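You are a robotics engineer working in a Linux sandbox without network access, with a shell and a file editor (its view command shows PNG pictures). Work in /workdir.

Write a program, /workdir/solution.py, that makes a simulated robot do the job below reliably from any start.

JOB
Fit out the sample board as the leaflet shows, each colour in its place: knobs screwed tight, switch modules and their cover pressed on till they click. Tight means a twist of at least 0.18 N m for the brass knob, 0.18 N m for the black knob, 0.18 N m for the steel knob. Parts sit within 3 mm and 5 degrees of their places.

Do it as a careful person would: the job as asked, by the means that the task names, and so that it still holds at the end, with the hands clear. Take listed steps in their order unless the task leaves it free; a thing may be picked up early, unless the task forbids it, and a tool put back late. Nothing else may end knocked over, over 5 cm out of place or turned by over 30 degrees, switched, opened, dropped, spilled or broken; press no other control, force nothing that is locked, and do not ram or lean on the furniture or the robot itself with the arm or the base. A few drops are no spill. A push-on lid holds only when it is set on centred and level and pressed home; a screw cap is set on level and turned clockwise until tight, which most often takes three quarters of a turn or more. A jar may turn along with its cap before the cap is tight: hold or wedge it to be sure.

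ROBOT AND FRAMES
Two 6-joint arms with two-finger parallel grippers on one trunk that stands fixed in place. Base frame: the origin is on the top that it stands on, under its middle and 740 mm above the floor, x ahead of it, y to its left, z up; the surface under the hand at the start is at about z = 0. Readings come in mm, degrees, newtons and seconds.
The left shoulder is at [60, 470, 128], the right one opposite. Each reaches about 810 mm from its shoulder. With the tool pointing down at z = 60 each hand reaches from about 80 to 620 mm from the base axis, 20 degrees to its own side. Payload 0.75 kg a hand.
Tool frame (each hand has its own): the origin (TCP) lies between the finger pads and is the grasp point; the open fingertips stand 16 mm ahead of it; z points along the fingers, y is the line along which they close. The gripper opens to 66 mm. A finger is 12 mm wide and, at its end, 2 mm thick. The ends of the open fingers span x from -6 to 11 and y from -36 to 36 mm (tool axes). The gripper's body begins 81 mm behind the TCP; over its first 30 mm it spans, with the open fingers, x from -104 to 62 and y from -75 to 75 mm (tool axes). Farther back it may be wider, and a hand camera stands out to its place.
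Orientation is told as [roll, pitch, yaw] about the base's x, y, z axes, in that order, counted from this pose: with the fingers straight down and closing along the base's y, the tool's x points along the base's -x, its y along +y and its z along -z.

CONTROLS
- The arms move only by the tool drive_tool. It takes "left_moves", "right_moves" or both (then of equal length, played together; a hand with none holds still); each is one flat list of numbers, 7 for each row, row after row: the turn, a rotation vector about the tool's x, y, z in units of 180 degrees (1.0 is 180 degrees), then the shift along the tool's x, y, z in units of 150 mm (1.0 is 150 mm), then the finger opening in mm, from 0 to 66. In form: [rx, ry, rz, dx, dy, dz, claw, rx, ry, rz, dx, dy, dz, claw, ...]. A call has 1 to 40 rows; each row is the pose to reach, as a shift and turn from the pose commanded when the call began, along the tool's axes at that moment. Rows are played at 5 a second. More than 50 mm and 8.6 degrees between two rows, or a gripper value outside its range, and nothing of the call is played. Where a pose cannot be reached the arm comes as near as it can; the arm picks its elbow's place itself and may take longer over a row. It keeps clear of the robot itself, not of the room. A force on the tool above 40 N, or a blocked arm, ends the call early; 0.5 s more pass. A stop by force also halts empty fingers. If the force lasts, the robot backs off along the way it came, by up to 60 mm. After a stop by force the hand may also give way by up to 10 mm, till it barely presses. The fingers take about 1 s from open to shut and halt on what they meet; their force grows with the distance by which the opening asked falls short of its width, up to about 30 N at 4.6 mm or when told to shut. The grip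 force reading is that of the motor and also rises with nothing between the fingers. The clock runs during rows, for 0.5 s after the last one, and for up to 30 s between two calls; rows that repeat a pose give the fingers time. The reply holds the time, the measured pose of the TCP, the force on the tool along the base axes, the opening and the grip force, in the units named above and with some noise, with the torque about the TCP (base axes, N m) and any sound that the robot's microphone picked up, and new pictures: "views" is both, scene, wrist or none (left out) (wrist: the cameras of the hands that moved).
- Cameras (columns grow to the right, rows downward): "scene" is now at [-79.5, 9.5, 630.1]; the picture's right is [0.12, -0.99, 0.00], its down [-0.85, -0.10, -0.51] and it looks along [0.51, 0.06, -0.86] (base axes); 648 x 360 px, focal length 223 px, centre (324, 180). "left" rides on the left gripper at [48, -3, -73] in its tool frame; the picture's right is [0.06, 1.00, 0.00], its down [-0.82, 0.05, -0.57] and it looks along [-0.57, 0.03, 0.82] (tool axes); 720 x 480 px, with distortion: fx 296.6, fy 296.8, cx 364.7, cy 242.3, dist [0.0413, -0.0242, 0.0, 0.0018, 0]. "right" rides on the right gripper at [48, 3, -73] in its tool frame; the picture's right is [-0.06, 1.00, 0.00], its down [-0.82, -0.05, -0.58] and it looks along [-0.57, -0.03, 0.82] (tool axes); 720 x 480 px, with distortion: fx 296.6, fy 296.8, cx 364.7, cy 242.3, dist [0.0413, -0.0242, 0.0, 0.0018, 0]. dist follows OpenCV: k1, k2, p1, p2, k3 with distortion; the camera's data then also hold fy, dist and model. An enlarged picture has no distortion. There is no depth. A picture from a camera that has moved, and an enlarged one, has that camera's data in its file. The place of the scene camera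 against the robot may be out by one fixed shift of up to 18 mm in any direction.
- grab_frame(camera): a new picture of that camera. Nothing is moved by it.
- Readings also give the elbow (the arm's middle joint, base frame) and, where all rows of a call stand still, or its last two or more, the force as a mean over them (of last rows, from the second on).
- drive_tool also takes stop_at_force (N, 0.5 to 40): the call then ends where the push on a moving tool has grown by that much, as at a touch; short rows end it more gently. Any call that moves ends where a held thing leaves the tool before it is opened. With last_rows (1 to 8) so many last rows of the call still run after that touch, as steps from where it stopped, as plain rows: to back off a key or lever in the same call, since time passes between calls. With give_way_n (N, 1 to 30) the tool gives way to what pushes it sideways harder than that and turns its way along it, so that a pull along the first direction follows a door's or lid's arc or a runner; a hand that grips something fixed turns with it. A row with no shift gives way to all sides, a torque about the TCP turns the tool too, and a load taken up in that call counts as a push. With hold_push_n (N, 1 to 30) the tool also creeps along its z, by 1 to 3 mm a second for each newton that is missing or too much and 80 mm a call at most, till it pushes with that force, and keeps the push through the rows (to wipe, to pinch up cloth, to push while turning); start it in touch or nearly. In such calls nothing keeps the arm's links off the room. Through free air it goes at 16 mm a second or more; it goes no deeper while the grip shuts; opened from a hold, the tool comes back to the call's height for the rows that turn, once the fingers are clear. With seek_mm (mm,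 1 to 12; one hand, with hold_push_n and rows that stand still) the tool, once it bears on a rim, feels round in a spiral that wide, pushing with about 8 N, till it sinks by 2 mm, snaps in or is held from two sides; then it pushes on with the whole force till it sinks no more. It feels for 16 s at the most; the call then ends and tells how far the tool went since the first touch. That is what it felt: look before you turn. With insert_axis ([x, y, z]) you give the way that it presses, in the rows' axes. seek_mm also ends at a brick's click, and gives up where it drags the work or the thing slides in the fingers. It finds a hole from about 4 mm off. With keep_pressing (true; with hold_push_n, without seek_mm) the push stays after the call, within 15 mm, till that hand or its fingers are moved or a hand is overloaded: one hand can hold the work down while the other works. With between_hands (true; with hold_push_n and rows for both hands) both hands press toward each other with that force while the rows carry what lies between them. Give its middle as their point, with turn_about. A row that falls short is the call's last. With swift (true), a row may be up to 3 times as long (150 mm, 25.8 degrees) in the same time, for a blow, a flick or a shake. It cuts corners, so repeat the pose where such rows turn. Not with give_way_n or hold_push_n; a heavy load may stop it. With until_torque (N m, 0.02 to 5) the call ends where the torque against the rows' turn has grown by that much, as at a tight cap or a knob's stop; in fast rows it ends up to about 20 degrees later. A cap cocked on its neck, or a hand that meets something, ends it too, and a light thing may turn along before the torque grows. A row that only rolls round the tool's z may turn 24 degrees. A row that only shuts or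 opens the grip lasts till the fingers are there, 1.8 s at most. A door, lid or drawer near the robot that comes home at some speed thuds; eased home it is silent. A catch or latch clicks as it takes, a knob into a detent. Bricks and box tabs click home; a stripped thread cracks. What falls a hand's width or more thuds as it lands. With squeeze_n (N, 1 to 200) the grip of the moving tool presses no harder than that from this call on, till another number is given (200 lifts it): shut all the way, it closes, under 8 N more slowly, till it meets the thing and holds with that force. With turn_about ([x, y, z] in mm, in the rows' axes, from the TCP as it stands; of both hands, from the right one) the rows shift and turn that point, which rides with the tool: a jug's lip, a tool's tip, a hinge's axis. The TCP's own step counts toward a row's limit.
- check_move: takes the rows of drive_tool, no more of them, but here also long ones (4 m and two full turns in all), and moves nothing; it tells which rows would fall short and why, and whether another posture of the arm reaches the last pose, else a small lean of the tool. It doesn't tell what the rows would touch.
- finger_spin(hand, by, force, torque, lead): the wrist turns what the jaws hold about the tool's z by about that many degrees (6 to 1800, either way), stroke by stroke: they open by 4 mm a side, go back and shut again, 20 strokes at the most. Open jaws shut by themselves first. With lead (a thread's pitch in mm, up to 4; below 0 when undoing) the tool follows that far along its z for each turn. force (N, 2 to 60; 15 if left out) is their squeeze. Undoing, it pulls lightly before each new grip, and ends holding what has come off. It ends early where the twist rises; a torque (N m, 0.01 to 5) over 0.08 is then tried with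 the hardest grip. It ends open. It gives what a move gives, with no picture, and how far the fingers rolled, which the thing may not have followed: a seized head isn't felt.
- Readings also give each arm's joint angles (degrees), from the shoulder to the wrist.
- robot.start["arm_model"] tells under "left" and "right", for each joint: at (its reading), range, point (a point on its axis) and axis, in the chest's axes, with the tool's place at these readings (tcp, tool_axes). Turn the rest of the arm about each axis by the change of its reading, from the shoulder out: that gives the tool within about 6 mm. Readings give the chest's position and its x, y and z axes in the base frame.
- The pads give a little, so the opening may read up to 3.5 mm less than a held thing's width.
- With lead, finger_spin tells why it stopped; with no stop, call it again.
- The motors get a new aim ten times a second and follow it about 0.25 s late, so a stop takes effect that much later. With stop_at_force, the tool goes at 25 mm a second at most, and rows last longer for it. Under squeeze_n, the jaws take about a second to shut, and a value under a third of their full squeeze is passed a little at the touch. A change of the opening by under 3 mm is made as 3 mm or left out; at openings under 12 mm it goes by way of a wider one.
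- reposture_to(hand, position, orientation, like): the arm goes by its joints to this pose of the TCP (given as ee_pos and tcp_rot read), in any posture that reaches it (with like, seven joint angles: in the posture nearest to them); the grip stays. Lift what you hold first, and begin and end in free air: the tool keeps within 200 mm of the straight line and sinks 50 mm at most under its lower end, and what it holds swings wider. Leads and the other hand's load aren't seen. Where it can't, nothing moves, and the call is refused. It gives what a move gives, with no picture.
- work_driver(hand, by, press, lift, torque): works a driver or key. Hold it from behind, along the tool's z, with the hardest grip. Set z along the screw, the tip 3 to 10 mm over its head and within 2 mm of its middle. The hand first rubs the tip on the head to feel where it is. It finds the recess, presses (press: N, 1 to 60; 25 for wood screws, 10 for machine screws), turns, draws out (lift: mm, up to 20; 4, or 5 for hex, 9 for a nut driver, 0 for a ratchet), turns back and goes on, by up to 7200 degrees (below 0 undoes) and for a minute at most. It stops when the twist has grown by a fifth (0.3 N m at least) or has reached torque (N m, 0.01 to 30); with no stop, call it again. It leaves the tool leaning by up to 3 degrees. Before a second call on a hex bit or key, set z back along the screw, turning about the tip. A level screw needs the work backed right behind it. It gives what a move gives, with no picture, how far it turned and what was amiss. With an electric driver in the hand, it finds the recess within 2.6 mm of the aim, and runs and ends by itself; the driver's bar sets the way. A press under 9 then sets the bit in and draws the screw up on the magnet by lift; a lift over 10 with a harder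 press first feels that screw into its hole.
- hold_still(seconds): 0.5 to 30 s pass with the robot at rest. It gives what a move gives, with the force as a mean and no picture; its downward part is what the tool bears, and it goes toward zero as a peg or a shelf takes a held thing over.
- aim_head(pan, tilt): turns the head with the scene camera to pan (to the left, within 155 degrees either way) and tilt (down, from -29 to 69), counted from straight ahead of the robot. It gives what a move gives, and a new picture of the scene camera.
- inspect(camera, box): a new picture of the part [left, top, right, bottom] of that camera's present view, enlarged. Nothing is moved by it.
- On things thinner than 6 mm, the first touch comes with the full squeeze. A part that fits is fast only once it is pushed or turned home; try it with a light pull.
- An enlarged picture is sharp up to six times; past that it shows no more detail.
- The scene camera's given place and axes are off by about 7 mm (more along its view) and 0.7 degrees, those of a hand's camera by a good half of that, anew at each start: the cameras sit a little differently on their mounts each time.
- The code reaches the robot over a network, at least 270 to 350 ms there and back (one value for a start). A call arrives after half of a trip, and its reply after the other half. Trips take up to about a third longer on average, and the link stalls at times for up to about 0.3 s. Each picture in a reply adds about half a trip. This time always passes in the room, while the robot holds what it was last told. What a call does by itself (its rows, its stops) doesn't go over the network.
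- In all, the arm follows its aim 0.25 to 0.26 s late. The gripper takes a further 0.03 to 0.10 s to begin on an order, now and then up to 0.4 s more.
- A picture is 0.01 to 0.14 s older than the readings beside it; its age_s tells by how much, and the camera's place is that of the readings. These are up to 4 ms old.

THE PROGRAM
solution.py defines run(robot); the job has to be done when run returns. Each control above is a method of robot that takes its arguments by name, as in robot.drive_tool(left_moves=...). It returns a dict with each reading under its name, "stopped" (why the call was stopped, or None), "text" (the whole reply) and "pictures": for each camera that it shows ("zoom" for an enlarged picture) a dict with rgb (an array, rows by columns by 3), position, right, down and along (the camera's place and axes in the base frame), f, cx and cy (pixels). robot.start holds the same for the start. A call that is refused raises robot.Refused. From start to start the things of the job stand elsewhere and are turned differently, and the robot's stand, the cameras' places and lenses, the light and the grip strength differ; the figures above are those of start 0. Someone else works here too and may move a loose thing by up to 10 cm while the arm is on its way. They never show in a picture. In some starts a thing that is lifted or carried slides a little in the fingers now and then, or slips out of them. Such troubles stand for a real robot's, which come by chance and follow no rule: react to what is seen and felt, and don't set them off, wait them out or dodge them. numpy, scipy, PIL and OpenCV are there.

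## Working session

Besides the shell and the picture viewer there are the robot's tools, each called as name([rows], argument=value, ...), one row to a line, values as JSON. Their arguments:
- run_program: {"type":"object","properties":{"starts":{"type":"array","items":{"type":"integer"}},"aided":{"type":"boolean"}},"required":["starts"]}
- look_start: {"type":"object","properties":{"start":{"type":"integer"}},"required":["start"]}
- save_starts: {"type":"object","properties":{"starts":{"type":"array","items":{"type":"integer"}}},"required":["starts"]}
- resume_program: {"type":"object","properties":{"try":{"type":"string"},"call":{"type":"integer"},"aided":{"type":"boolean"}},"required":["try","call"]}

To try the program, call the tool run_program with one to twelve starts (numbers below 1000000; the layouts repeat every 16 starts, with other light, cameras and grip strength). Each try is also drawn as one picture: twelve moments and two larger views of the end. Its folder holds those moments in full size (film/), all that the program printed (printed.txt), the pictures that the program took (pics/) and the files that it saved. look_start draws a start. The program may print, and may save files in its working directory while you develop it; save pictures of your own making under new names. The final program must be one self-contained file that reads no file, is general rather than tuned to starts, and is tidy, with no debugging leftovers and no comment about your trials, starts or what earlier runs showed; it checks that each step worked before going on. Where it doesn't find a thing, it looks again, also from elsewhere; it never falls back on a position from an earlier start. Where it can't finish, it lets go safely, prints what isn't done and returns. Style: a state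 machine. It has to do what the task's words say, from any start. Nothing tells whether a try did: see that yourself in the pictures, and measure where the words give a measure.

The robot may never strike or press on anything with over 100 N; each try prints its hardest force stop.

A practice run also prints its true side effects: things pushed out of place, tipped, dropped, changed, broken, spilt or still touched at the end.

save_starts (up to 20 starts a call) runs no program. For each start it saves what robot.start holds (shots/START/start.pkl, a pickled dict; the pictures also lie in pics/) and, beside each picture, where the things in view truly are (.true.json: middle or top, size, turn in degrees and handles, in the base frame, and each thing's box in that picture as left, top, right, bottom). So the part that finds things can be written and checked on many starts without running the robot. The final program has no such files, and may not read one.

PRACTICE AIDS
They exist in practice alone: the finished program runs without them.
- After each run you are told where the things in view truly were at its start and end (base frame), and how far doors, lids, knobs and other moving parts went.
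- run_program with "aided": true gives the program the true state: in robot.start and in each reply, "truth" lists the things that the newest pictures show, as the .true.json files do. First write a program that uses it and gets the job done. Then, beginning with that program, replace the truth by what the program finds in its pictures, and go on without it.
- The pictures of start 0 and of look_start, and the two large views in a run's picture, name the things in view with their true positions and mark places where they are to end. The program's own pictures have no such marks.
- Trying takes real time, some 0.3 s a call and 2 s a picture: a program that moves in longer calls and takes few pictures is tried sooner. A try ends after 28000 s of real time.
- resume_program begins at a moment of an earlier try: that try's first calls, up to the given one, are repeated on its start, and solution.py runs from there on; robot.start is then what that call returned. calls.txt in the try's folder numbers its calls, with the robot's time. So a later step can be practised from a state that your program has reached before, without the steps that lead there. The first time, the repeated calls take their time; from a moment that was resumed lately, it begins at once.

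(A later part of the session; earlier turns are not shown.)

```bash
cd /workdir; cat src/c_view.py src/d_survey.py
```

```text
# ---------------------------------------------------------------------------------------------
# Pictures, and fitting shapes to them
# ---------------------------------------------------------------------------------------------

def camera_pose(picture):
    left, _, right = np.linalg.svd(np.array([picture["right"], picture["down"], picture["along"]]).T)
    return frame(left @ right, picture["position"])


def sample(image, pixels):
    flat = np.clip(pixels.reshape(-1, pixels.shape[-2], 2), -9, 9000).astype(np.float32)
    values = [cv2.remap(image, rows, None, cv2.INTER_LINEAR, borderMode=cv2.BORDER_REPLICATE)
              for rows in np.split(flat, range(30000, len(flat), 30000))]
    return np.concatenate(values).reshape(pixels.shape[:-1] + image.shape[2:])


class View:
    """A picture, the pose of its camera, and what blocks its sight."""

    def __init__(self, picture, pose):
        self.rgb = np.asarray(picture["rgb"])
        self.smooth = cv2.GaussianBlur(self.rgb.astype(np.float32), (0, 0), 0.8)
        self.focal = np.array([picture["f"], picture.get("fy") or picture["f"]], float)
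        self.centre = np.array([picture["cx"], picture["cy"]]) - 0.5
        self.dist = picture.get("dist")
        self.pose = pose
        self.open = np.pad(np.ones(np.subtract(self.rgb.shape[:2], 8), np.float32), 4)
        self.ridge_maps = {}
        self.picture = picture

    @property
    def eye(self):
        return self.pose[:3, 3]

    def pixels(self, points):
        """Where points show; those out of the field of view land far outside the picture."""
        local = (points - self.eye) @ self.pose[:3, :3]
        depth = np.maximum(local[..., 2], 1.0)
        x, y = local[..., 0] / depth, local[..., 1] / depth
        if self.dist is not None:
            k1, k2, p1, p2, k3 = self.dist
            square = np.minimum(x * x + y * y, 2.6)
            gain = 1 + square * (k1 + square * (k2 + square * k3))
            x, y = (x * gain + 2 * p1 * x * y + p2 * (square + 2 * x * x),
                    y * gain + p1 * (square + 2 * y * y) + 2 * p2 * x * y)
        return np.where(local[..., 2:] > 5, np.stack([x, y], -1) * self.focal + self.centre, -5000.0)

    def shows(self, points):
        return sample(self.open, self.pixels(points)) > 0.99

    def normals(self, edges):
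        """Pixels of the edge points, with unit vectors along the edges and outward across them."""
        at = self.pixels(edges.point)
        along = unit(self.pixels(edges.point + 0.3 * edges.along) - at)
        across = along[:, ::-1] * [-1, 1]
        outward = ((self.pixels(edges.point + 0.3 * edges.outward) - at) * across).sum(1)
        return at, along, across * np.where(outward < 0, -1, 1)[:, None]

    def visible(self, edges, blocks=()):
        sight = unit(self.eye - edges.point)
        seen = np.maximum((sight * edges.face_a).sum(1), (sight * edges.face_b).sum(1)) > 0.06
        seen &= self.shows(edges.point)
        for block in blocks:
            seen &= ~block.hides(self.eye, edges.point)
        return seen

    def ridges(self, blur):
        if blur not in self.ridge_maps:
            self.ridge_maps[blur] = ridge_map(self.smooth, blur, self.open)
        return self.ridge_maps[blur]


def ridge_map(image, blur, valid):
    """Edge strength times the cosine and sine of twice the edge's direction: texture cancels in it."""
    scale = (image.mean(2, keepdims=True) + 40) * 8
    dx, dy = cv2.Sobel(image, cv2.CV_32F, 1, 0) / scale, cv2.Sobel(image, cv2.CV_32F, 0, 1) / scale
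    xx, yy, xy = (dx * dx).sum(2), (dy * dy).sum(2), (dx * dy).sum(2)
    field = np.dstack([xx - yy, 2 * xy]) * (valid / (xx + yy + 0.04 ** 2))[..., None]
    return cv2.GaussianBlur(field.astype(np.float32), (0, 0), blur)


def edge_scores(view, edges, pose, moves, blur, blocks=()):
    """How well the edges fit the picture at pose @ move, for each (x, y, z, yaw) in moves."""
    scores = np.zeros(len(moves))
    for yaw in np.unique(moves[:, 3]):
        chosen = moves[:, 3] == yaw
        placed = edges.moved(pose @ planar(0, 0, 0, yaw))
        sight = unit(view.eye - placed.point)
        facing = np.maximum((sight * placed.face_a).sum(1), (sight * placed.face_b).sum(1)) > 0.06
        for block in blocks:
            facing &= ~block.hides(view.eye, placed.point)
        placed = placed.only(np.flatnonzero(facing)[::1 + facing.sum() // 160])
        if len(placed.point):
            across = view.normals(placed)[2]
            double = np.stack([across[:, 0] ** 2 - across[:, 1] ** 2, 2 * across[:, 0] * across[:, 1]], 1)
            points = placed.point + (moves[chosen, :3] @ pose[:3, :3].T)[:, None]
            scores[chosen] = (sample(view.ridges(blur), view.pixels(points)) * double).sum(2).mean(1)
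    return scores


def search(view, edges, pose, moves, blur, keep=3, blocks=(), bonus=0.0):
    """The best few poses among pose @ move that differ from each other."""
    scores = edge_scores(view, edges, pose, moves, blur, blocks) + bonus
    radius = np.linalg.norm(edges.point[:, :2], axis=1).mean()
    spots = moves * [1, 1, 0.3, math.radians(radius)]
    apart = 2.5 * blur * np.linalg.norm(pose[:3, 3] - view.eye) / view.focal[0]
    best = []
    while len(best) < keep and scores.max() > -9:
        index = scores.argmax()
        best.append(pose @ planar(*moves[index]))
        scores[np.linalg.norm(spots - spots[index], axis=1) < apart] = -9
    return best


def match(view, edges, reach):
    """Looks across each edge point for the picture's edge. Gives its pixel, the way across, and if one was found."""
    at, along, across = view.normals(edges)
    steps = np.arange(-reach - 1.5, reach + 1.6, 0.5)
    line_pixels = at[:, None] + across[:, None] * steps[:, None]
    profile = np.mean([sample(view.smooth, line_pixels + side * along[:, None]) for side in (-3, -1.5, 0, 1.5, 3)], 0)
    change = profile[:, 2:] - profile[:, :-2]
    level = profile.mean((1, 2))[:, None] + 40
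    warmth = (profile[..., 0] - profile[..., 2]) / (profile.sum(2) + 60)
    responses = [np.linalg.norm(change, axis=2) / level, 1.7 * change.mean(2) / level, -1.7 * change.mean(2) / level,
                 3.0 * (warmth[:, :-2] - warmth[:, 2:])]
    response = np.choose(edges.contrast[:, None], responses)
    steps = steps[1:-1]
    before, peak, after = response[:, :-2], response[:, 1:-1], response[:, 2:]
    merit = np.sqrt(np.clip(peak, 0, 0.5)) * np.exp(-0.5 * (steps[1:-1] / reach) ** 2)
    merit *= (peak >= before) & (peak >= after) & (peak > 0.025)
    rows, index = np.arange(len(at)), merit.argmax(1)
    a, b, c = before[rows, index], peak[rows, index], after[rows, index]
    step = steps[1:-1][index] + 0.25 * np.clip((a - c) / np.minimum(a - 2 * b + c, -1e-9), -2, 2)
    return at + across * step[:, None], across, merit[rows, index] > 0, b


class Fit:
    """A fitted pose; support is the share of the visible edge points that the picture bears out."""

    def __init__(self, pose, support=0.0, count=0, information=None, strength=0.0):
        self.pose, self.support, self.count, self.strength = pose, support, count, strength
        self.information = np.zeros((6, 6)) if information is None else information

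    def spread(self, sigma):
        return np.sqrt(np.diag(np.linalg.inv(self.information + np.diag(1 / np.square(sigma)))))


def refine(views, edges, pose, prior, sigma, reaches=(5, 3, 2, 1.5), blocks=()):
    """Pulls the edges (one set, or a list with a set for each view) onto the pictures.

    sigma tells how far, in its own axes, the pose may be from prior.
    """
    stiffness = np.diag(1 / np.square(sigma))
    for reach in reaches:
        pairs = []
        for view, shown in zip(views, edges if isinstance(edges, list) else [edges] * len(views)):
            placed = shown.moved(pose)
            seen = view.visible(placed, blocks)
            if seen.any():
                pairs.append((view, shown.only(seen), *match(view, placed.only(seen), reach)))
        if not pairs or sum(pair[4].sum() for pair in pairs) < 8:
            return Fit(pose)
        found, strength = (np.concatenate([pair[i] for pair in pairs]) for i in (4, 5))
        variance = np.concatenate([point_variance(pair[0], pair[1], pose) for pair in pairs])

        def errors(trial):
            return np.concatenate([((view.pixels(carry(trial, part.point)) - at) * across).sum(1)
                                   for view, part, at, across, _, _ in pairs])

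        error = errors(pose)
        slope = np.stack([(errors(pose @ twist(0.05 * axis)) - error) / 0.05 for axis in np.eye(6)], 1)
        drift, step = untwist(inverse(prior) @ pose), np.zeros(6)
        for width in (reach, reach / 2, reach / 3, reach / 3):
            weight = found / variance / (1 + ((error + slope @ step) / max(width, 0.7)) ** 2)
            information = slope.T @ (slope * weight[:, None])
            step = -np.linalg.solve(information + stiffness, slope.T @ (weight * error) + stiffness @ drift)
        pose = pose @ twist(step)
    slack = np.concatenate([slack_pixels(pair[0], pair[1], pose) for pair in pairs])
    good = found & (np.abs(error + slope @ step) < 1.0 + slack)
    return Fit(pose, good.mean(), good.sum(), information, (good * np.sqrt(np.clip(strength, 0, 0.3) / 0.3)).mean())


def slack_pixels(view, edges, pose):
    return edges.slack * view.focal[0] / np.linalg.norm(carry(pose, edges.point) - view.eye, axis=1)


def point_variance(view, edges, pose):
    """Points of one edge err together, so a long edge counts for less than the sum of its points."""
    return 0.25 + np.bincount(edges.group)[edges.group] * (0.04 + slack_pixels(view, edges, pose) ** 2)


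def locate(view, edges, prior, sigma, moves, blur, blocks=(), keep=3):
    """A wide search followed by a fine fit."""
    reaches = (2 * blur, 1.3 * blur, 3, 2, 1.5)
    fits = [refine([view], edges, pose, prior, sigma, reaches, blocks)
            for pose in search(view, edges, prior, moves, blur, keep, blocks)]
    return max(fits, key=lambda fit: fit.strength)


# ---------------------------------------------------------------------------------------------
# Finding things on the table
# ---------------------------------------------------------------------------------------------

class TableMap:
    """The table as seen from straight above, pieced together from views. Rows run along x, columns along y."""

    STEP = 2.0
    LEVEL = 20.0

    def __init__(self, views, x_range=(-90, 760), y_range=(-620, 620), blocks=()):
        self.views = views
        self.corner = np.array([x_range[0], y_range[0]], float)
        xs, ys = np.arange(*x_range, self.STEP), np.arange(*y_range, self.STEP)
        self.points = grid(xs, ys, [self.LEVEL]).reshape(len(xs), len(ys), 3)
        total, weights, first = 0.0, 1e-6, None
        for view in views:
            at = view.pixels(self.points)
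            inside = cv2.distanceTransform(view.open.astype(np.uint8), cv2.DIST_L2, 3)
            weight = np.minimum(sample(inside, at), 25)
            for block in blocks:
                weight *= ~block.hides(view.eye, self.points.reshape(-1, 3)).reshape(weight.shape)
            colour = sample(view.smooth, at) + 6
            if first is None:
                first = colour, weight
            shared = (weight > 0) & (first[1] > 0) & (first[0].max(2) < 220)
            if shared.sum() > 500:
                colour = colour * np.median(first[0][shared] / colour[shared], 0)
            weight = weight * (view.focal[0] / views[0].focal[0]) ** 4
            total, weights = total + colour * weight[..., None], weights + weight
        self.valid = weights > 0.5
        self.rgb = np.maximum(total / weights[..., None], 1).astype(np.float32)
        self.tone = self.tone_against_table()

    def tone_against_table(self):
        """Lightness, redness and blueness as log ratios to the bare table nearby."""
        log = np.log(self.rgb)
        tone = np.dstack([log.mean(2), log[..., 0] - log[..., 1], log[..., 2] - log[..., 1]])
        middle = self.valid & (np.abs(self.points[..., 1]) < 520) & (np.abs(self.points[..., 0] - 300) < 330)
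        table = np.broadcast_to(np.median(tone[middle if middle.any() else self.valid], 0), tone.shape)
        size = tone.shape[1::-1]
        for width in (0.25, 0.18):
            bare = (self.valid & (np.abs(tone - table) < [width, 0.04, 0.04]).all(2))[..., None]
            stack = np.dstack([np.where(bare, tone, 0) + 0.02 * table, bare + 0.02]).astype(np.float32)
            stack = cv2.GaussianBlur(cv2.resize(stack, None, fx=0.2, fy=0.2, interpolation=cv2.INTER_AREA), (0, 0), 3)
            stack = cv2.resize(stack, size, interpolation=cv2.INTER_LINEAR)
            table = stack[..., :3] / stack[..., 3:]
        return np.where(self.valid[..., None], tone - table, 0).astype(np.float32)

    def at(self, image, points):
        return sample(image, ((points[..., :2] - self.corner) / self.STEP)[..., ::-1])


def stencil(value_at, radius, yaw, step):
    """A square kernel that holds value_at(x, y) of a thing turned by yaw."""
    steps = span(radius, step)
    local = carry(planar(0, 0, 0, -yaw), grid(steps, steps, [0.0]))
    return value_at(local[:, 0], local[:, 1]).reshape(len(steps), -1).astype(np.float32)


def within(x, y, length, width):
    return (np.abs(x) <= length / 2) & (np.abs(y) <= width / 2)


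def board_pattern(x, y):
    """Positive on the board's dark face, negative in its pockets and around it."""
    face = within(x, y, *BOARD_SIZE[:2])
    for column in COLUMNS:
        face &= ~within(x - STONE_ROW, y - column, 52, 52) & ~within(x - DOOR_ROW, y - column, 100, 54)
    rest = within(x, y, BOARD_SIZE[0] + 50, BOARD_SIZE[1] + 50) & ~face
    return face / face.sum() - rest / rest.sum()


def find_board(table, edges, sigma, blocks=()):
    light, red, blue = np.moveaxis(table.tone, 2, 0)
    navy = (np.clip(-light / 0.25, 0, 1) * np.clip((blue - red) / 0.15, 0, 1))[::2, ::2]
    best = (-1, None)
    for yaw in np.arange(-180, 180, 4.0):
        score = cv2.filter2D(navy, -1, stencil(board_pattern, 245, yaw, 2 * table.STEP), borderType=cv2.BORDER_CONSTANT)
        row, column = np.unravel_index(score.argmax(), score.shape)
        if score.max() > best[0]:
            best = score.max(), planar(*table.points[2 * row, 2 * column, :2], 0, yaw)
    overview, close = table.views[0], table.views[1:]
    guess = best[1]
    rough = [refine(close, edges, pose, guess, sigma, (9, 6, 4, 3, 2, 1.5), blocks) for pose in
             search(overview, edges, guess, grid(span(21, 3), span(21, 3), span(2 * sigma[2], 8), span(3, 1.5)), 1.3, 4)]
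    return max(rough, key=lambda fit: fit.strength)


def find_leaflet(views, last):
    sigma = [30, 30, 2, 0.3, 0.7, 5]
    if last is not None:
        fit = refine(views[:1], LEAFLET_EDGES, last, last, sigma, (3, 2, 1.5))
        if fit.support > 0.55:
            return levelled(fit.pose, 0)
    poses = search(views[0], LEAFLET_EDGES, shift(520), grid(span(200, 7), span(210, 7), [0], span(15, 3)), 1.3, 6)
    fit = max((refine(views[:1], LEAFLET_EDGES, pose, pose, sigma, (4, 3, 2, 1.5)) for pose in poses),
              key=lambda found: found.strength)
    return levelled(fit.pose, 0) if fit.support > 0.45 else last


def ramp(value, zero, one):
    return np.clip((value - zero) / (one - zero), 0, 1)


def colour_maps(tone):
    """How well each spot of a table map answers to each finish, from 0 to 1."""
    light, red, blue = np.moveaxis(tone, 2, 0)
    grey = ramp(np.abs(red), 0.11, 0.06) * ramp(np.abs(blue + 0.015), 0.11, 0.07)
    yellow = ramp(-blue, 0.06, 0.11) * ramp(red, -0.07, -0.01) * ramp(red + blue, 0.09, 0.03)
    disc = cv2.getStructuringElement(cv2.MORPH_ELLIPSE, (7, 7))
    upper = cv2.morphologyEx(cv2.morphologyEx(light, cv2.MORPH_CLOSE, disc), cv2.MORPH_OPEN, disc)
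    lower = cv2.morphologyEx(cv2.morphologyEx(light, cv2.MORPH_OPEN, disc), cv2.MORPH_CLOSE, disc)
    around = cv2.medianBlur(np.clip(128 + 80 * light, 0, 255).astype(np.uint8), 31) / 80 - 1.6
    maps = {
        "white": grey * ramp(light, 0.15, 0.38),
        "speckled": ramp(np.hypot(red, blue), 0.3, 0.12) * ramp(upper - lower, 0.08, 0.2),
        "tan": yellow * ramp(light, 0.0, 0.15),
        "gold": yellow,
        "pink": ramp(red, 0.11, 0.18) * ramp(red + blue, 0.0, 0.06) * ramp(light, -0.1, 0.1),
        "blue": ramp(blue - red, 0.06, 0.12) * ramp(light, 0.05, 0.2),
        "green": ramp(-red, 0.06, 0.12) * ramp(-blue, 0.0, 0.05) * ramp(light, -0.5, -0.25),
        "black": ramp(np.minimum(around, 0) - light, 0.2, 0.5) * ramp(red - blue, 0.3, 0.15) * ramp(red, -0.4, -0.25),
    }
    return {name: image.astype(np.float32) for name, image in maps.items()}


def footprint(shape, x, y, margin):
    if shape is KNOB:
        return np.hypot(x, y) <= 12.5 + margin
    return within(x, y, *(shape.size[:2] + 2 * margin))


def face_pattern(shape):
    """Positive on a part's top face, negative on a band around it."""
    def value_at(x, y):
        face, band = footprint(shape, x, y, -1.5), footprint(shape, x, y, 10) & ~footprint(shape, x, y, 2.5)
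        if shape is COVER:
            face &= ~within(x, y, 78, 31)
        return face / face.sum() - band / band.sum()
    return value_at


def colour_scores(table, likeness, bare, part, pose, moves):
    """How much better a part at pose @ move answers to its finish than what lies just outside its silhouette."""
    eye, shape, scores = table.views[0].eye, part.shape, np.zeros(len(moves))
    speckled = part.finish == "speckled"
    local = grid(span(shape.size[0] / 2 + 36, 3), span(shape.size[1] / 2 + 36, 3), [shape.height])
    against = likeness * np.where(bare, 1, 0.4).astype(np.float32)
    for yaw in np.unique(moves[:, 3]):
        chosen, turned = moves[:, 3] == yaw, pose @ planar(0, 0, 0, yaw)
        points, block = carry(turned, local), Block(turned, shape.size)
        behind = eye + 1.5 * (points - eye)
        band = block.hides(eye, behind, 8.0) & ~block.hides(eye, behind, 2.0)
        face = block.hides(eye, behind, -1.0) if speckled else face_pattern(shape)(*local.T[:2]) > 0
        spots = eye + (points - eye) * (eye[2] - table.LEVEL) / (eye[2] - points[:, 2:])
        steps = (moves[chosen, :3] @ pose[:3, :3].T)[:, None]
        scores[chosen] = (np.sqrt(table.at(likeness, spots[face][::2] + steps).mean(1))
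                          - 1.3 * table.at(against, spots[band] + steps).mean(1))
    return scores


class Sighting:
    def __init__(self, part, pose, score):
        self.part, self.pose, self.score = part, pose, score

    def overlaps(self, other, eye):
        top = self.pose[:3, 3] + self.part.shape.height * UP
        return Block(other.pose, other.part.shape.size).hides(eye, (eye + 1.5 * (top - eye))[None], 5.0)[0]


def candidates(table, likeness, shape, count, floor):
    """The best few places on a table map for a shape of some finish that lies at the height floor."""
    radius = math.hypot(*shape.size[:2]) / 2 + 14
    yaws = np.arange(0, min(shape.period, 180) or 1, 7.5)
    scores = np.stack([cv2.filter2D(likeness, -1, stencil(face_pattern(shape), radius, yaw, table.STEP))
                       for yaw in yaws])
    score, eye, found = scores.max(0), table.views[0].eye, []
    while len(found) < count and score.max() > 0.12:
        row, column = np.unravel_index(score.argmax(), score.shape)
        spot = table.points[row, column]
        top = eye + (spot - eye) * (eye[2] - floor - shape.height) / (eye[2] - spot[2])
        found.append(planar(top[0], top[1], floor, yaws[scores[:, row, column].argmax()]))
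        score[np.linalg.norm(table.points - spot, axis=2) < 0.8 * shape.size[1]] = 0
    return found


def face_hole(views, pose):
    """Turns a door's pose by half a turn if its hole is at the other end."""
    def darkness(door):
        middle = grid(span(1.5, 1), span(1.5, 1), [18.0]) + [HOLE_X, 0, 0]
        around = circle(HOLE_X, 18, 7.5, 16, (0, 1), (0, 1)).point
        seeing = [view for view in views if view.shows(carry(door, around)).all()]
        if not seeing:
            return 0.1
        view = max(seeing, key=lambda one: one.focal[0])
        inner, outer = (sample(view.smooth, view.pixels(carry(door, points))).mean(1) for points in (middle, around))
        return 1 - inner.min() / max(np.median(outer), 1)
    return max((pose, pose @ planar(0, 0, 0, 180)), key=darkness)


def clear_of_robot(table):
    flat = table.points[..., :2]
    allowed = table.valid & (np.linalg.norm(flat - POLE, axis=2) > 62) & (np.abs(flat[..., 1]) < 590)
    for shoulder in SHOULDERS.values():
        allowed &= np.linalg.norm(flat - shoulder, axis=2) > 125
        allowed &= ~((flat[..., 0] < 70) & (np.abs(flat[..., 1] - 1.1 * shoulder[1]) < 130))
    return allowed & ~((flat[..., 0] < 20) & (np.abs(flat[..., 1]) < 50))


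def sharpest(views, point):
    """The view that shows a point largest and farthest from its border."""
    def merit(view):
        at = view.pixels(point)
        return view.focal[0] * min(at.min(), (view.rgb.shape[1::-1] - at).min(), 60)
    return max(views, key=merit)


def sight_parts(table, parts, masks, solids, floor=0.0):
    """Finds parts that stand at the height floor. Blocks in masks are blanked out; no part can be inside solids."""
    eye, points = table.views[0].eye, table.points.reshape(-1, 3)
    blank, bare = np.zeros(len(points), bool), clear_of_robot(table).ravel()
    for block in masks:
        blank |= block.hides(eye, eye + 1.5 * (points - eye), 1.5) & (block.distance(points) < 40)
    for block in solids:
        bare &= ~block.hides(eye, eye + 1.035 * (points - eye), 0.0)
    blank, bare = blank.reshape(table.valid.shape), (bare & ~blank).reshape(table.valid.shape)
    maps, offers, cache = colour_maps(table.tone), [], {}
    for part in parts:
        key = part.finish, part.shape
        if key not in cache:
            cache[key] = matches(table, maps[part.finish] * ~blank, bare, part, floor)
        offers += [Sighting(part, pose, score) for pose, score in cache[key]
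                   if all(block.distance(pose[:3, 3] + 3 * UP) > 0.3 * part.shape.size[1] for block in solids)]
    taken = {}
    for offer in sorted(offers, key=lambda one: -one.score):
        if offer.score > 0.85 and offer.part not in taken and not any(
                offer.overlaps(other, eye) or other.overlaps(offer, eye) for other in taken.values()):
            if offer.part.shape is DOOR:
                offer.pose = face_hole(table.views, offer.pose)
            taken[offer.part] = offer
    return taken


def matches(table, likeness, bare, part, floor):
    """Poses and scores of the things on a table map that look most like a part."""
    shape, found = part.shape, []
    moves = grid(span(14, 2), span(14, 2), [0], span(15, 5) if shape.period else [0])
    for rough in candidates(table, likeness * bare, shape, 5 if part.finish == "white" else 3, floor):
        view = sharpest(table.views, rough[:3, 3])
        blur = max(1.0, round(1.3 * view.focal[0] / np.linalg.norm(rough[:3, 3] - view.eye), 1))
        bonus = 0.7 * colour_scores(table, likeness, bare, part, rough, moves)
        for pose in search(view, shape.edges, rough, moves, blur, 2, bonus=bonus):
            fit = refine([view], shape.edges, pose, pose, [2, 2, 0.5, 0.3, 0.3, 4], (2 * blur, 2, 1.5))
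            score = colour_scores(table, likeness, bare, part, fit.pose, np.zeros((1, 4)))[0] + 0.5 * fit.strength
            found.append((levelled(fit.pose, floor), score))
    return found
```

```bash
cd /workdir; cat src/e_parts.py src/f_hand.py src/g_arm.py
```

```text
# ---------------------------------------------------------------------------------------------
# The parts
# ---------------------------------------------------------------------------------------------

class Part:
    """A part, its place in the board's frame, and what is known of where it is."""

    def __init__(self, name, shape, finish, x, y, z):
        self.name, self.shape, self.finish = name, shape, finish
        self.place = shift(x, y, z)
        self.pose = None
        self.placed = self.fastened = self.done = False
        self.failures = 0


def parts_in_order():
    """The parts in the order of the leaflet's steps, each with its place."""
    stones = zip(("marble", "granite", "limestone", "terrazzo"), ("white", "speckled", "tan", "pink"), COLUMNS)
    knobs = zip(("brass", "black", "steel"), ("gold", "black", "white"), COLUMNS)
    return ([Part(f"{name} sample", STONE, finish, STONE_ROW, y, POCKET_FLOOR) for name, finish, y in stones]
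            + [Part(f"{finish} door", DOOR, finish, DOOR_ROW, y, POCKET_FLOOR)
               for finish, y in zip(("blue", "white", "green"), COLUMNS)]
            + [Part(f"{name} knob", KNOB, finish, DOOR_ROW + HOLE_X, y, POCKET_FLOOR + DOOR.height)
               for name, finish, y in knobs]
            + [Part(f"{name} switch module", MODULE, "white", DOOR_ROW + side * MODULE_PITCH / 2, COLUMNS[3],
                    FRAME_TOP - 15) for name, side in (("far", 1), ("near", -1))]
            + [Part("switch cover", COVER, "gold", DOOR_ROW, COLUMNS[3], BOARD_TOP)])


# ---------------------------------------------------------------------------------------------
# The hand's own shape
# ---------------------------------------------------------------------------------------------

FINGERTIP = 16.0
WIDE_OPEN = 66.0


def on_finger(points, opening, side):
    """Points of a finger, given with y outward from its pad, in the hand's frame."""
    return (np.array(points, float) + [0, opening / 2, 0]) * [1, side, 1]


def finger_edges(opening):
    """The outline of both fingers as the hand's camera sees it."""
    outline = [((4.52, 0, 16.07), (-1.69, -0.06, 15.93), (0, 0, 1)),
               ((-1.97, -0.14, 15.95), (-14.98, 3.56, -19.93), (-1, -1, 0)),
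               ((7.99, 1.81, 15.29), (13.34, 13.91, -11.51), (0.5, 1, 0.5))]
    return Edges.join([line(*on_finger([start, end], opening, side), np.multiply(out, [1, side, 1]), -UP, -UP, 0.9,
                            DARK_INSIDE, 0.9) for side in (-1, 1) for start, end, out in outline])


def mask_fingers(view, hand, opening):
    """Marks the part of a hand camera's picture that its fingers fill."""
    outline = [(-18.3, 4.5, -29), (-2, 0, 16), (4.5, 0, 16), (8, 2, 16), (15.3, 18.2, -20), (16, 22, -27)]
    cover = np.zeros(view.open.shape, np.uint8)
    for side in (-1, 1):
        at = view.pixels(carry(hand, on_finger(outline, opening, side)))
        far = [at[-1] + [side * 900, 0], at[-1] + [side * 900, 900], at[0] + 2 * (at[0] - at[1])]
        cv2.fillPoly(cover, [np.vstack([at, far]).round().astype(np.int32)], 1)
    view.open *= 1 - cv2.dilate(cover, np.ones((11, 11), np.uint8))


def fit_mount(pictures, openings, nominal):
    """Where the camera truly sits on the hand, from pictures of the empty fingers."""
    views = [View(picture, nominal) for picture in pictures]
    edges, moves = [finger_edges(opening) for opening in openings], grid(span(9, .6), span(9, .6), span(14, 1), [0])
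    bonus = sum(edge_scores(view, shown, np.eye(4), moves, 3.0) for view, shown in zip(views[1:], edges[1:]))
    fit = max((refine(views, edges, pose, np.eye(4), [6, 6, 8, 0.25, 0.25, 0.25], (8, 5, 3, 2, 1.5))
               for pose in search(views[0], edges[0], np.eye(4), moves, 3.0, 4, bonus=bonus)),
              key=lambda found: found.strength)
    return inverse(fit.pose) @ nominal, fit.support


def finger_points(opening):
    sections = [(16, -2, 5, 2), (8, -5, 8, 5), (0, -8, 10, 9), (-10, -12, 12, 14), (-22, -16, 15, 22),
                (-40, -22, 22, 40), (-60, -25, 25, 42)]
    corners = [(x, y, z) for z, low, high, thick in sections for x in (low, high) for y in (0, thick)]
    return np.vstack([on_finger(corners, opening, side) for side in (-1, 1)])


BODY_POINTS = np.vstack([grid(np.linspace(-104, 62, 6), np.linspace(-75, 75, 5), [-81, -111]),
                         grid([-104, -20, 70], [-60, 0, 60], [-150]), grid([35, 70], [-22, 22], [-62])])


PINCH = twist([0, 0, 0, 90, 0, 0])


def fit_held(view, shape, pose):
    """Fits a part between the fingers. It can only have slid along the pads and turned about the closing line."""
    pivot = shift(z=shape.height - shape.grip_depth + 3) @ PINCH
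    edges, prior = shape.edges.moved(inverse(pivot)), pose @ pivot
    still = refine([view], edges, prior, prior, [0.6, 0.6, 0.3, 0.3, 0.3, 0.5], (3, 2, 1.5))
    sigma, turns = ([3, 3, 0.3, 0.3, 0.3, 2], [0]) if shape is KNOB else ([4, 4, 0.3, 0.3, 0.3, 5], span(12, 2))
    slid = locate(view, edges, prior, sigma, grid(span(9, 0.8), np.arange(-9, 4, 1.5), [0], turns), 2.0, keep=6)
    fit = slid if slid.strength > still.strength + 0.06 else still
    fit.pose = fit.pose @ inverse(pivot)
    return fit


# ---------------------------------------------------------------------------------------------
# The arms
# ---------------------------------------------------------------------------------------------

class Setback(Exception):
    """A step did not work out."""


class Link:
    """The robot, with its newest readings and the number of clicks that it has heard."""

    def __init__(self, robot):
        self.robot, self.last, self.clicks = robot, robot.start, 0

    def call(self, name, **arguments):
        try:
            reply = getattr(self.robot, name)(**arguments)
        except self.robot.Refused as refusal:
            raise Setback(f"{name} was refused: {refusal}") from refusal
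        if "left_ee_pos" in reply:
            self.last = reply
        self.clicks += any(word in str(reply.get("heard")) for word in ("snap", "click"))
        return reply


def turn_y(angle):
    return twist([0, 0, 0, 0, angle, 0])


def turn_z(angle):
    return planar(0, 0, 0, angle)


class Arm:
    """One arm. Joint values are those that the motors report; hand poses are the true ones on the table.

    The joints are soft and stick, so each is aimed beyond its goal by what friction and weight hold back.
    """

    UPPER, BEND, FOREARM, WRIST, SHOULDER_HEIGHT = 305.92, 11.22, 300.0, 199.75, 128.0
    LOWEST = np.array([-170, -100, 25, -170, -100, -170])
    HIGHEST = np.array([170, 66, 170, 170, 122, 170])
    STIFFNESS = np.array([3900, 3900, 4500, 1400, 1400, 700])  # N mm for each degree
    CLOSE_ENOUGH = np.array([0.02, 0.03, 0.03, 0.12, 0.12, 0.2])
    LEARNING = np.array([0.7, 0.7, 0.7, 0.3, 0.3, 0.4])

    def __init__(self, link, side):
        self.link, self.side = link, side
        self.sign = 1 if side == "left" else -1
        self.shoulder = np.r_[SHOULDERS[side], self.SHOULDER_HEIGHT]
        self.nominal_mount = inverse(self.reading) @ camera_pose(link.last["pictures"][side])
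        self.mount = self.nominal_mount
        self.set_errors(np.zeros(18))
        self.aim, self.way, self.trim = self.joints, np.ones(6), np.zeros((2, 6))
        self.claw = WIDE_OPEN
        self.load, self.held = None, None
        self.lost_aim, self.parked = True, False

    # Kinematics

    def set_errors(self, errors):
        self.errors, self.base, self.tool = errors, twist(errors[6:12]), twist(errors[12:18])

    def chain(self, joints):
        """Pose of the tool, and places of elbow and wrist, of an ideal arm."""
        swing, upper, lower = np.radians([joints[0], joints[1] + self.BEND, joints[1] + joints[2]])
        ahead = np.array([math.cos(swing), math.sin(swing), 0])
        elbow = self.shoulder + self.UPPER * (ahead * math.sin(upper) + UP * math.cos(upper))
        wrist = elbow + self.FOREARM * (ahead * math.sin(lower) + UP * math.cos(lower))
        pose = (turn_z(joints[0]) @ turn_y(joints[1] + joints[2]) @ turn_z(joints[3]) @ turn_y(joints[4])
                @ turn_z(joints[5]))
        pose[:3, 3] = wrist + self.WRIST * pose[:3, 2]
        return pose, elbow, wrist

    def fold(self, radius, height):
        """Shoulder and elbow angles that bring the wrist there, or as near as it gets."""
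        cosine = (radius ** 2 + height ** 2 - self.UPPER ** 2 - self.FOREARM ** 2) / (2 * self.UPPER * self.FOREARM)
        bend = math.acos(np.clip(cosine, -1, 1))
        upper = math.atan2(radius, height) - math.atan2(math.sin(bend), self.UPPER / self.FOREARM + math.cos(bend))
        return math.degrees(upper) - self.BEND, math.degrees(bend) + self.BEND

    def unchain(self, pose):
        x, y, z = pose[:3, 3] - self.WRIST * pose[:3, 2] - self.shoulder
        swing, (shoulder, elbow) = math.degrees(math.atan2(y, x)), self.fold(math.hypot(x, y), z)
        rest = (turn_z(swing) @ turn_y(shoulder + elbow))[:3, :3].T @ pose[:3, :3]
        return np.r_[swing, shoulder, elbow, np.degrees([math.atan2(rest[1, 2], rest[0, 2]), math.acos(rest[2, 2]),
                                                         math.atan2(rest[2, 1], -rest[2, 0])])]

    def hand_at(self, joints):
        return self.base @ self.chain(joints + self.errors[:6])[0] @ self.tool

    def solve(self, hand):
        """The joint values for a pose of the hand, or None if it is out of reach."""
        ideal = self.unchain(inverse(self.base) @ hand @ inverse(self.tool))
        joints = ideal - self.errors[:6]
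        joints[5] = wrap(joints[5])
        inside = (joints >= self.LOWEST).all() and (joints <= self.HIGHEST).all() and ideal[2] > self.BEND + 5
        return joints if inside and abs(joints[3]) < 80 else None

    def need(self, hand):
        joints = self.solve(hand)
        if joints is None:
            raise Setback(f"a pose is out of the {self.side} hand's reach")
        return joints

    def to_polar(self, joints):
        x, y, z = self.chain(joints)[2] - self.shoulder
        return np.array([joints[0], math.hypot(x, y), z, joints[3], joints[1] + joints[2] + joints[4], joints[5]])

    def from_polar(self, polar):
        shoulder, elbow = self.fold(polar[1], polar[2])
        return np.array([polar[0], shoulder, elbow, polar[3], polar[4] - shoulder - elbow, polar[5]])

    # Readings

    @property
    def reading(self):
        last = self.link.last
        turn = Rotation.from_euler("xyz", last[self.side + "_tcp_rot"], degrees=True).as_matrix()
        return frame(turn, last[self.side + "_ee_pos"]) @ FLIP

    @property
    def joints(self):
        return self.unchain(self.reading)

    @property
    def hand(self):
        return self.hand_at(self.joints)

    @property
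    def opening(self):
        return self.link.last[self.side + "_gripper_width"]

    @property
    def resistance(self):
        """The torque against a clockwise turn of the hand, in N m."""
        return -float(np.dot(self.link.last[self.side + "_ft_torque"], self.reading[:3, 2]))

    def holds(self, shape):
        return abs(self.opening - shape.size[1] + 1.2) < 3.5

    def picture(self):
        return self.link.call("grab_frame", camera=self.side)["pictures"][self.side]

    def look(self):
        self.play([self.aim] * 2)
        view = View(self.picture(), self.hand @ self.mount)
        mask_fingers(view, self.hand, self.opening)
        return view

    # Moving

    def lead(self, joints, way):
        """How far ahead of each joint its aim has to be while it turns one way or the other."""
        reach = self.to_polar(joints)[1] / 1000
        rising = np.array([0.3, 0.14 - 0.97 * reach, -0.1, 0.12, 0.14, 0.33]) + self.trim[0]
        falling = np.array([-0.3, 0.57 - 5.17 * reach, -1.1, -0.12, -0.14, -0.33]) + self.trim[1]
        return np.where(way > 0, rising, np.where(way < 0, falling, (rising + falling) / 2))

    def flex(self, joints, force):
        """The further lead that makes the hand push with a force, given along the base axes."""
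        here = self.chain(joints)[0][:3, 3]
        levers = np.array([self.chain(joints + 0.01 * axis)[0][:3, 3] - here for axis in np.eye(6)]) * 100
        return np.degrees(levers @ force) / self.STIFFNESS

    def rows(self, aims, start):
        origin, rows = inverse(self.chain(start)[0]), []
        for aim in aims:
            move = untwist(origin @ self.chain(aim)[0])
            rows += [float(value) for value in (*move[3:] / 180, *move[:3] / 150, self.claw)]
        return {self.side + "_moves": rows}

    def play(self, aims, **options):
        """Sends aims to the motors, cut into rows that the robot accepts."""
        steps = [self.aim]
        for aim in aims:
            move, change = offset(self.chain(aim)[0], self.chain(steps[-1])[0]), np.abs(aim - steps[-1])
            turn = max(np.linalg.norm(move[3:]), change[5]) / (8 if change[:5].any() or options else 20)
            steps += list(np.linspace(steps[-1], aim, 2 + int(max(np.linalg.norm(move[:3]) / 45, turn)))[1:])
        self.parked = False
        for chunk in np.array_split(steps[1:], 1 + (len(steps) - 2) // 40):
            reply = self.link.call("drive_tool", views="none", **self.rows(chunk, self.aim), **options)
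            self.aim = chunk[-1]
            if reply["stopped"]:
                self.forget_aim()
                if options and "torque" in reply["stopped"]:
                    break
                raise Setback(f"the {self.side} arm was stopped: {reply['stopped']}")
        if self.load is not None and not self.holds(self.load.shape):
            raise Setback(f"the {self.load.name} slipped out")
        return reply

    def roll(self, angle, rest=0, **options):
        """Turns the last joint alone, clockwise as seen from behind the hand."""
        self.way[5] = np.sign(angle)
        return self.play([self.aim + [0, 0, 0, 0, 0, angle]] * (1 + rest), **options)

    def relax(self):
        """Stops pushing, pulling and twisting."""
        self.play([self.joints + self.lead(self.joints, np.zeros(6))])

    def forget_aim(self):
        """After a move that the robot ended or steered itself, the aim is known only roughly."""
        self.aim, self.lost_aim = self.joints + self.lead(self.joints, np.zeros(6)), True

    def restore_aim(self):
        """Makes the aim known again by naming a pose outright. Needs free air."""
        if self.lost_aim:
            self.aim = self.joints + self.lead(self.joints, np.zeros(6))
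            self.reposture(self.aim, like=self.link.last[self.side + "_joint angles"])

    def reposture(self, joints, **options):
        pose = self.chain(joints)[0]
        angles = Rotation.from_matrix((pose @ FLIP)[:3, :3]).as_euler("xyz", degrees=True)
        reply = self.link.call("reposture_to", hand=self.side, position=pose[:3, 3].tolist(),
                               orientation=angles.tolist(), **options)
        self.aim, self.lost_aim = joints, False
        if reply["stopped"]:
            self.forget_aim()
            raise Setback(f"the {self.side} arm was stopped: {reply['stopped']}")

    def follow(self, path, push=0.0, rest=2, learn=True):
        """Runs through a path of joint values, pushing down with some force."""
        aims, before = [], self.joints
        moved = np.zeros(6, bool)
        for joints in path:
            turning = np.abs(joints - before) > self.CLOSE_ENOUGH
            self.way = np.where(turning, np.sign(joints - before), self.way)
            before, moved = np.where(turning, joints, before), moved | turning
            aim = joints + self.lead(joints, self.way)
            aims.append(aim + self.flex(joints, -push * UP) if push else np.where(moved, aim, self.aim))
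        reply = self.play(aims + aims[-1:] * rest)
        if learn and not push:
            change = self.LEARNING * moved * np.clip(path[-1] - self.joints, -1, 1)
            self.trim = np.clip(self.trim + [change * (self.way > 0), change * (self.way < 0)], -2, 2)
        return reply

    def glide(self, start, end, pace):
        """A path that starts and ends gently and covers pace mm a row at most."""
        first, last = self.to_polar(start), self.to_polar(end)
        change = np.abs(last - first)
        length = math.hypot(math.radians(change[0]) * max(first[1], last[1]), change[1], change[2]) + 3 * change[3:5].sum()
        turn = abs(last[5] - first[5] - last[0] + first[0]) + change[3:5].sum()
        count = int(max(length / pace, turn / 7)) + 2
        speeds = np.minimum(np.minimum(np.arange(count) + 1, count - np.arange(count)), 2.5)
        return [self.from_polar(first + share * (last - first)) for share in np.cumsum(speeds) / speeds.sum()]

    def move(self, hand, pace=12.0, **options):
        return self.follow(self.glide(self.joints, self.need(hand), pace), **options)

    def settle(self, hand, within_mm, within_degrees=1.0, tries=4, sag=None):
        """Corrects the hand's pose by the readings until the fingertips are close enough to where they belong."""
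        tips = shift(z=FINGERTIP + 8)
        for attempt in range(tries + 1):
            error = offset(self.hand @ tips, hand @ tips)
            dbg('   settle', attempt, error, self.need(hand) - self.joints)
            if (math.hypot(*error[:2]) < within_mm and abs(error[2]) < (sag or within_mm)
                    and np.abs(error[3:]).max() < within_degrees):
                return True
            if attempt < tries:
                self.move(hand, 8.0)
        return False

    def grip(self, opening, rows=4):
        self.claw = float(np.clip(opening, 0, WIDE_OPEN))
        return self.play([self.aim] * rows)

    # Keeping clear

    def gaps(self, path, blocks, opening=None, load=None):
        """For each block, how near the fingers with their load come to it, and how near the rest of the arm."""
        front = finger_points(self.claw if opening is None else opening)
        if load is not None:
            front = np.vstack([front, load])
        hands = [self.hand_at(joints) for joints in path]
        forearms = np.vstack([np.linspace(*self.chain(joints)[1:], 8) for joints in path])
        front, body = (np.vstack([carry(hand, points) for hand in hands]) for points in (front, BODY_POINTS))
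        return np.array([[block.distance(front).min(),
                          min(block.distance(body).min(), block.distance(forearms).min() - 45)] for block in blocks])

    def load_points(self):
        if self.load is None:
            return None
        length, width, height = self.load.shape.size
        return carry(self.held, grid(np.linspace(-length / 2, length / 2, 2 + int(length / 14)),
                                     np.linspace(-width / 2, width / 2, 2 + int(width / 14)), [0, height]))

    def travel(self, end, blocks):
        """Goes to the joint values end on the lowest route that keeps clear of the blocks."""
        start, load = self.joints, self.load_points()
        wanted = np.minimum(np.minimum(self.gaps([start], blocks, load=load), self.gaps([end], blocks, load=load)) - 2,
                            [16, 25])
        first, last = self.to_polar(start), self.to_polar(end)
        best = None
        for drawn_in, rise in sorted(grid([0, 50, 110, 190], [0, 20, 45, 80, 130]).tolist(), key=sum):
            height = max(first[2], last[2]) + rise if rise else None
            stops = [start]
            for polar in (first, last) if rise or drawn_in else ():
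                level = height or polar[2]
                radius = min(polar[1], max(first[1], last[1]) - drawn_in, math.sqrt(590 ** 2 - level ** 2))
                stops.append(self.from_polar(np.r_[polar[0], max(radius, min(polar[1], 230)), level, polar[3:]]))
            stops.append(end)
            legs = [(a, b) for a, b in zip(stops, stops[1:]) if np.abs(a - b).max() > 0.05] or [(start, end)]
            probe = [joints for a, b in legs for joints in self.glide(a, b, 15)]
            short = (wanted - self.gaps(probe, blocks, load=load)).max()
            if best is None or short < best[0]:
                best = short, legs
            if short <= 0:
                break
        dbg('  travel', self.side, 'short', best[0], len(best[1]), drawn_in, rise)
        if best[0] > 12:
            raise Setback(f"no clear route for the {self.side} hand")
        pace = 34 if load is None else 24
        self.follow([joints for a, b in best[1] for joints in self.glide(a, b, pace)])

    def accepts(self, path):
        """Whether the robot itself finds these joint values in reach, one after the other."""
        return "fall short" not in self.link.call("check_move", **self.rows(path, self.aim))["text"]
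```

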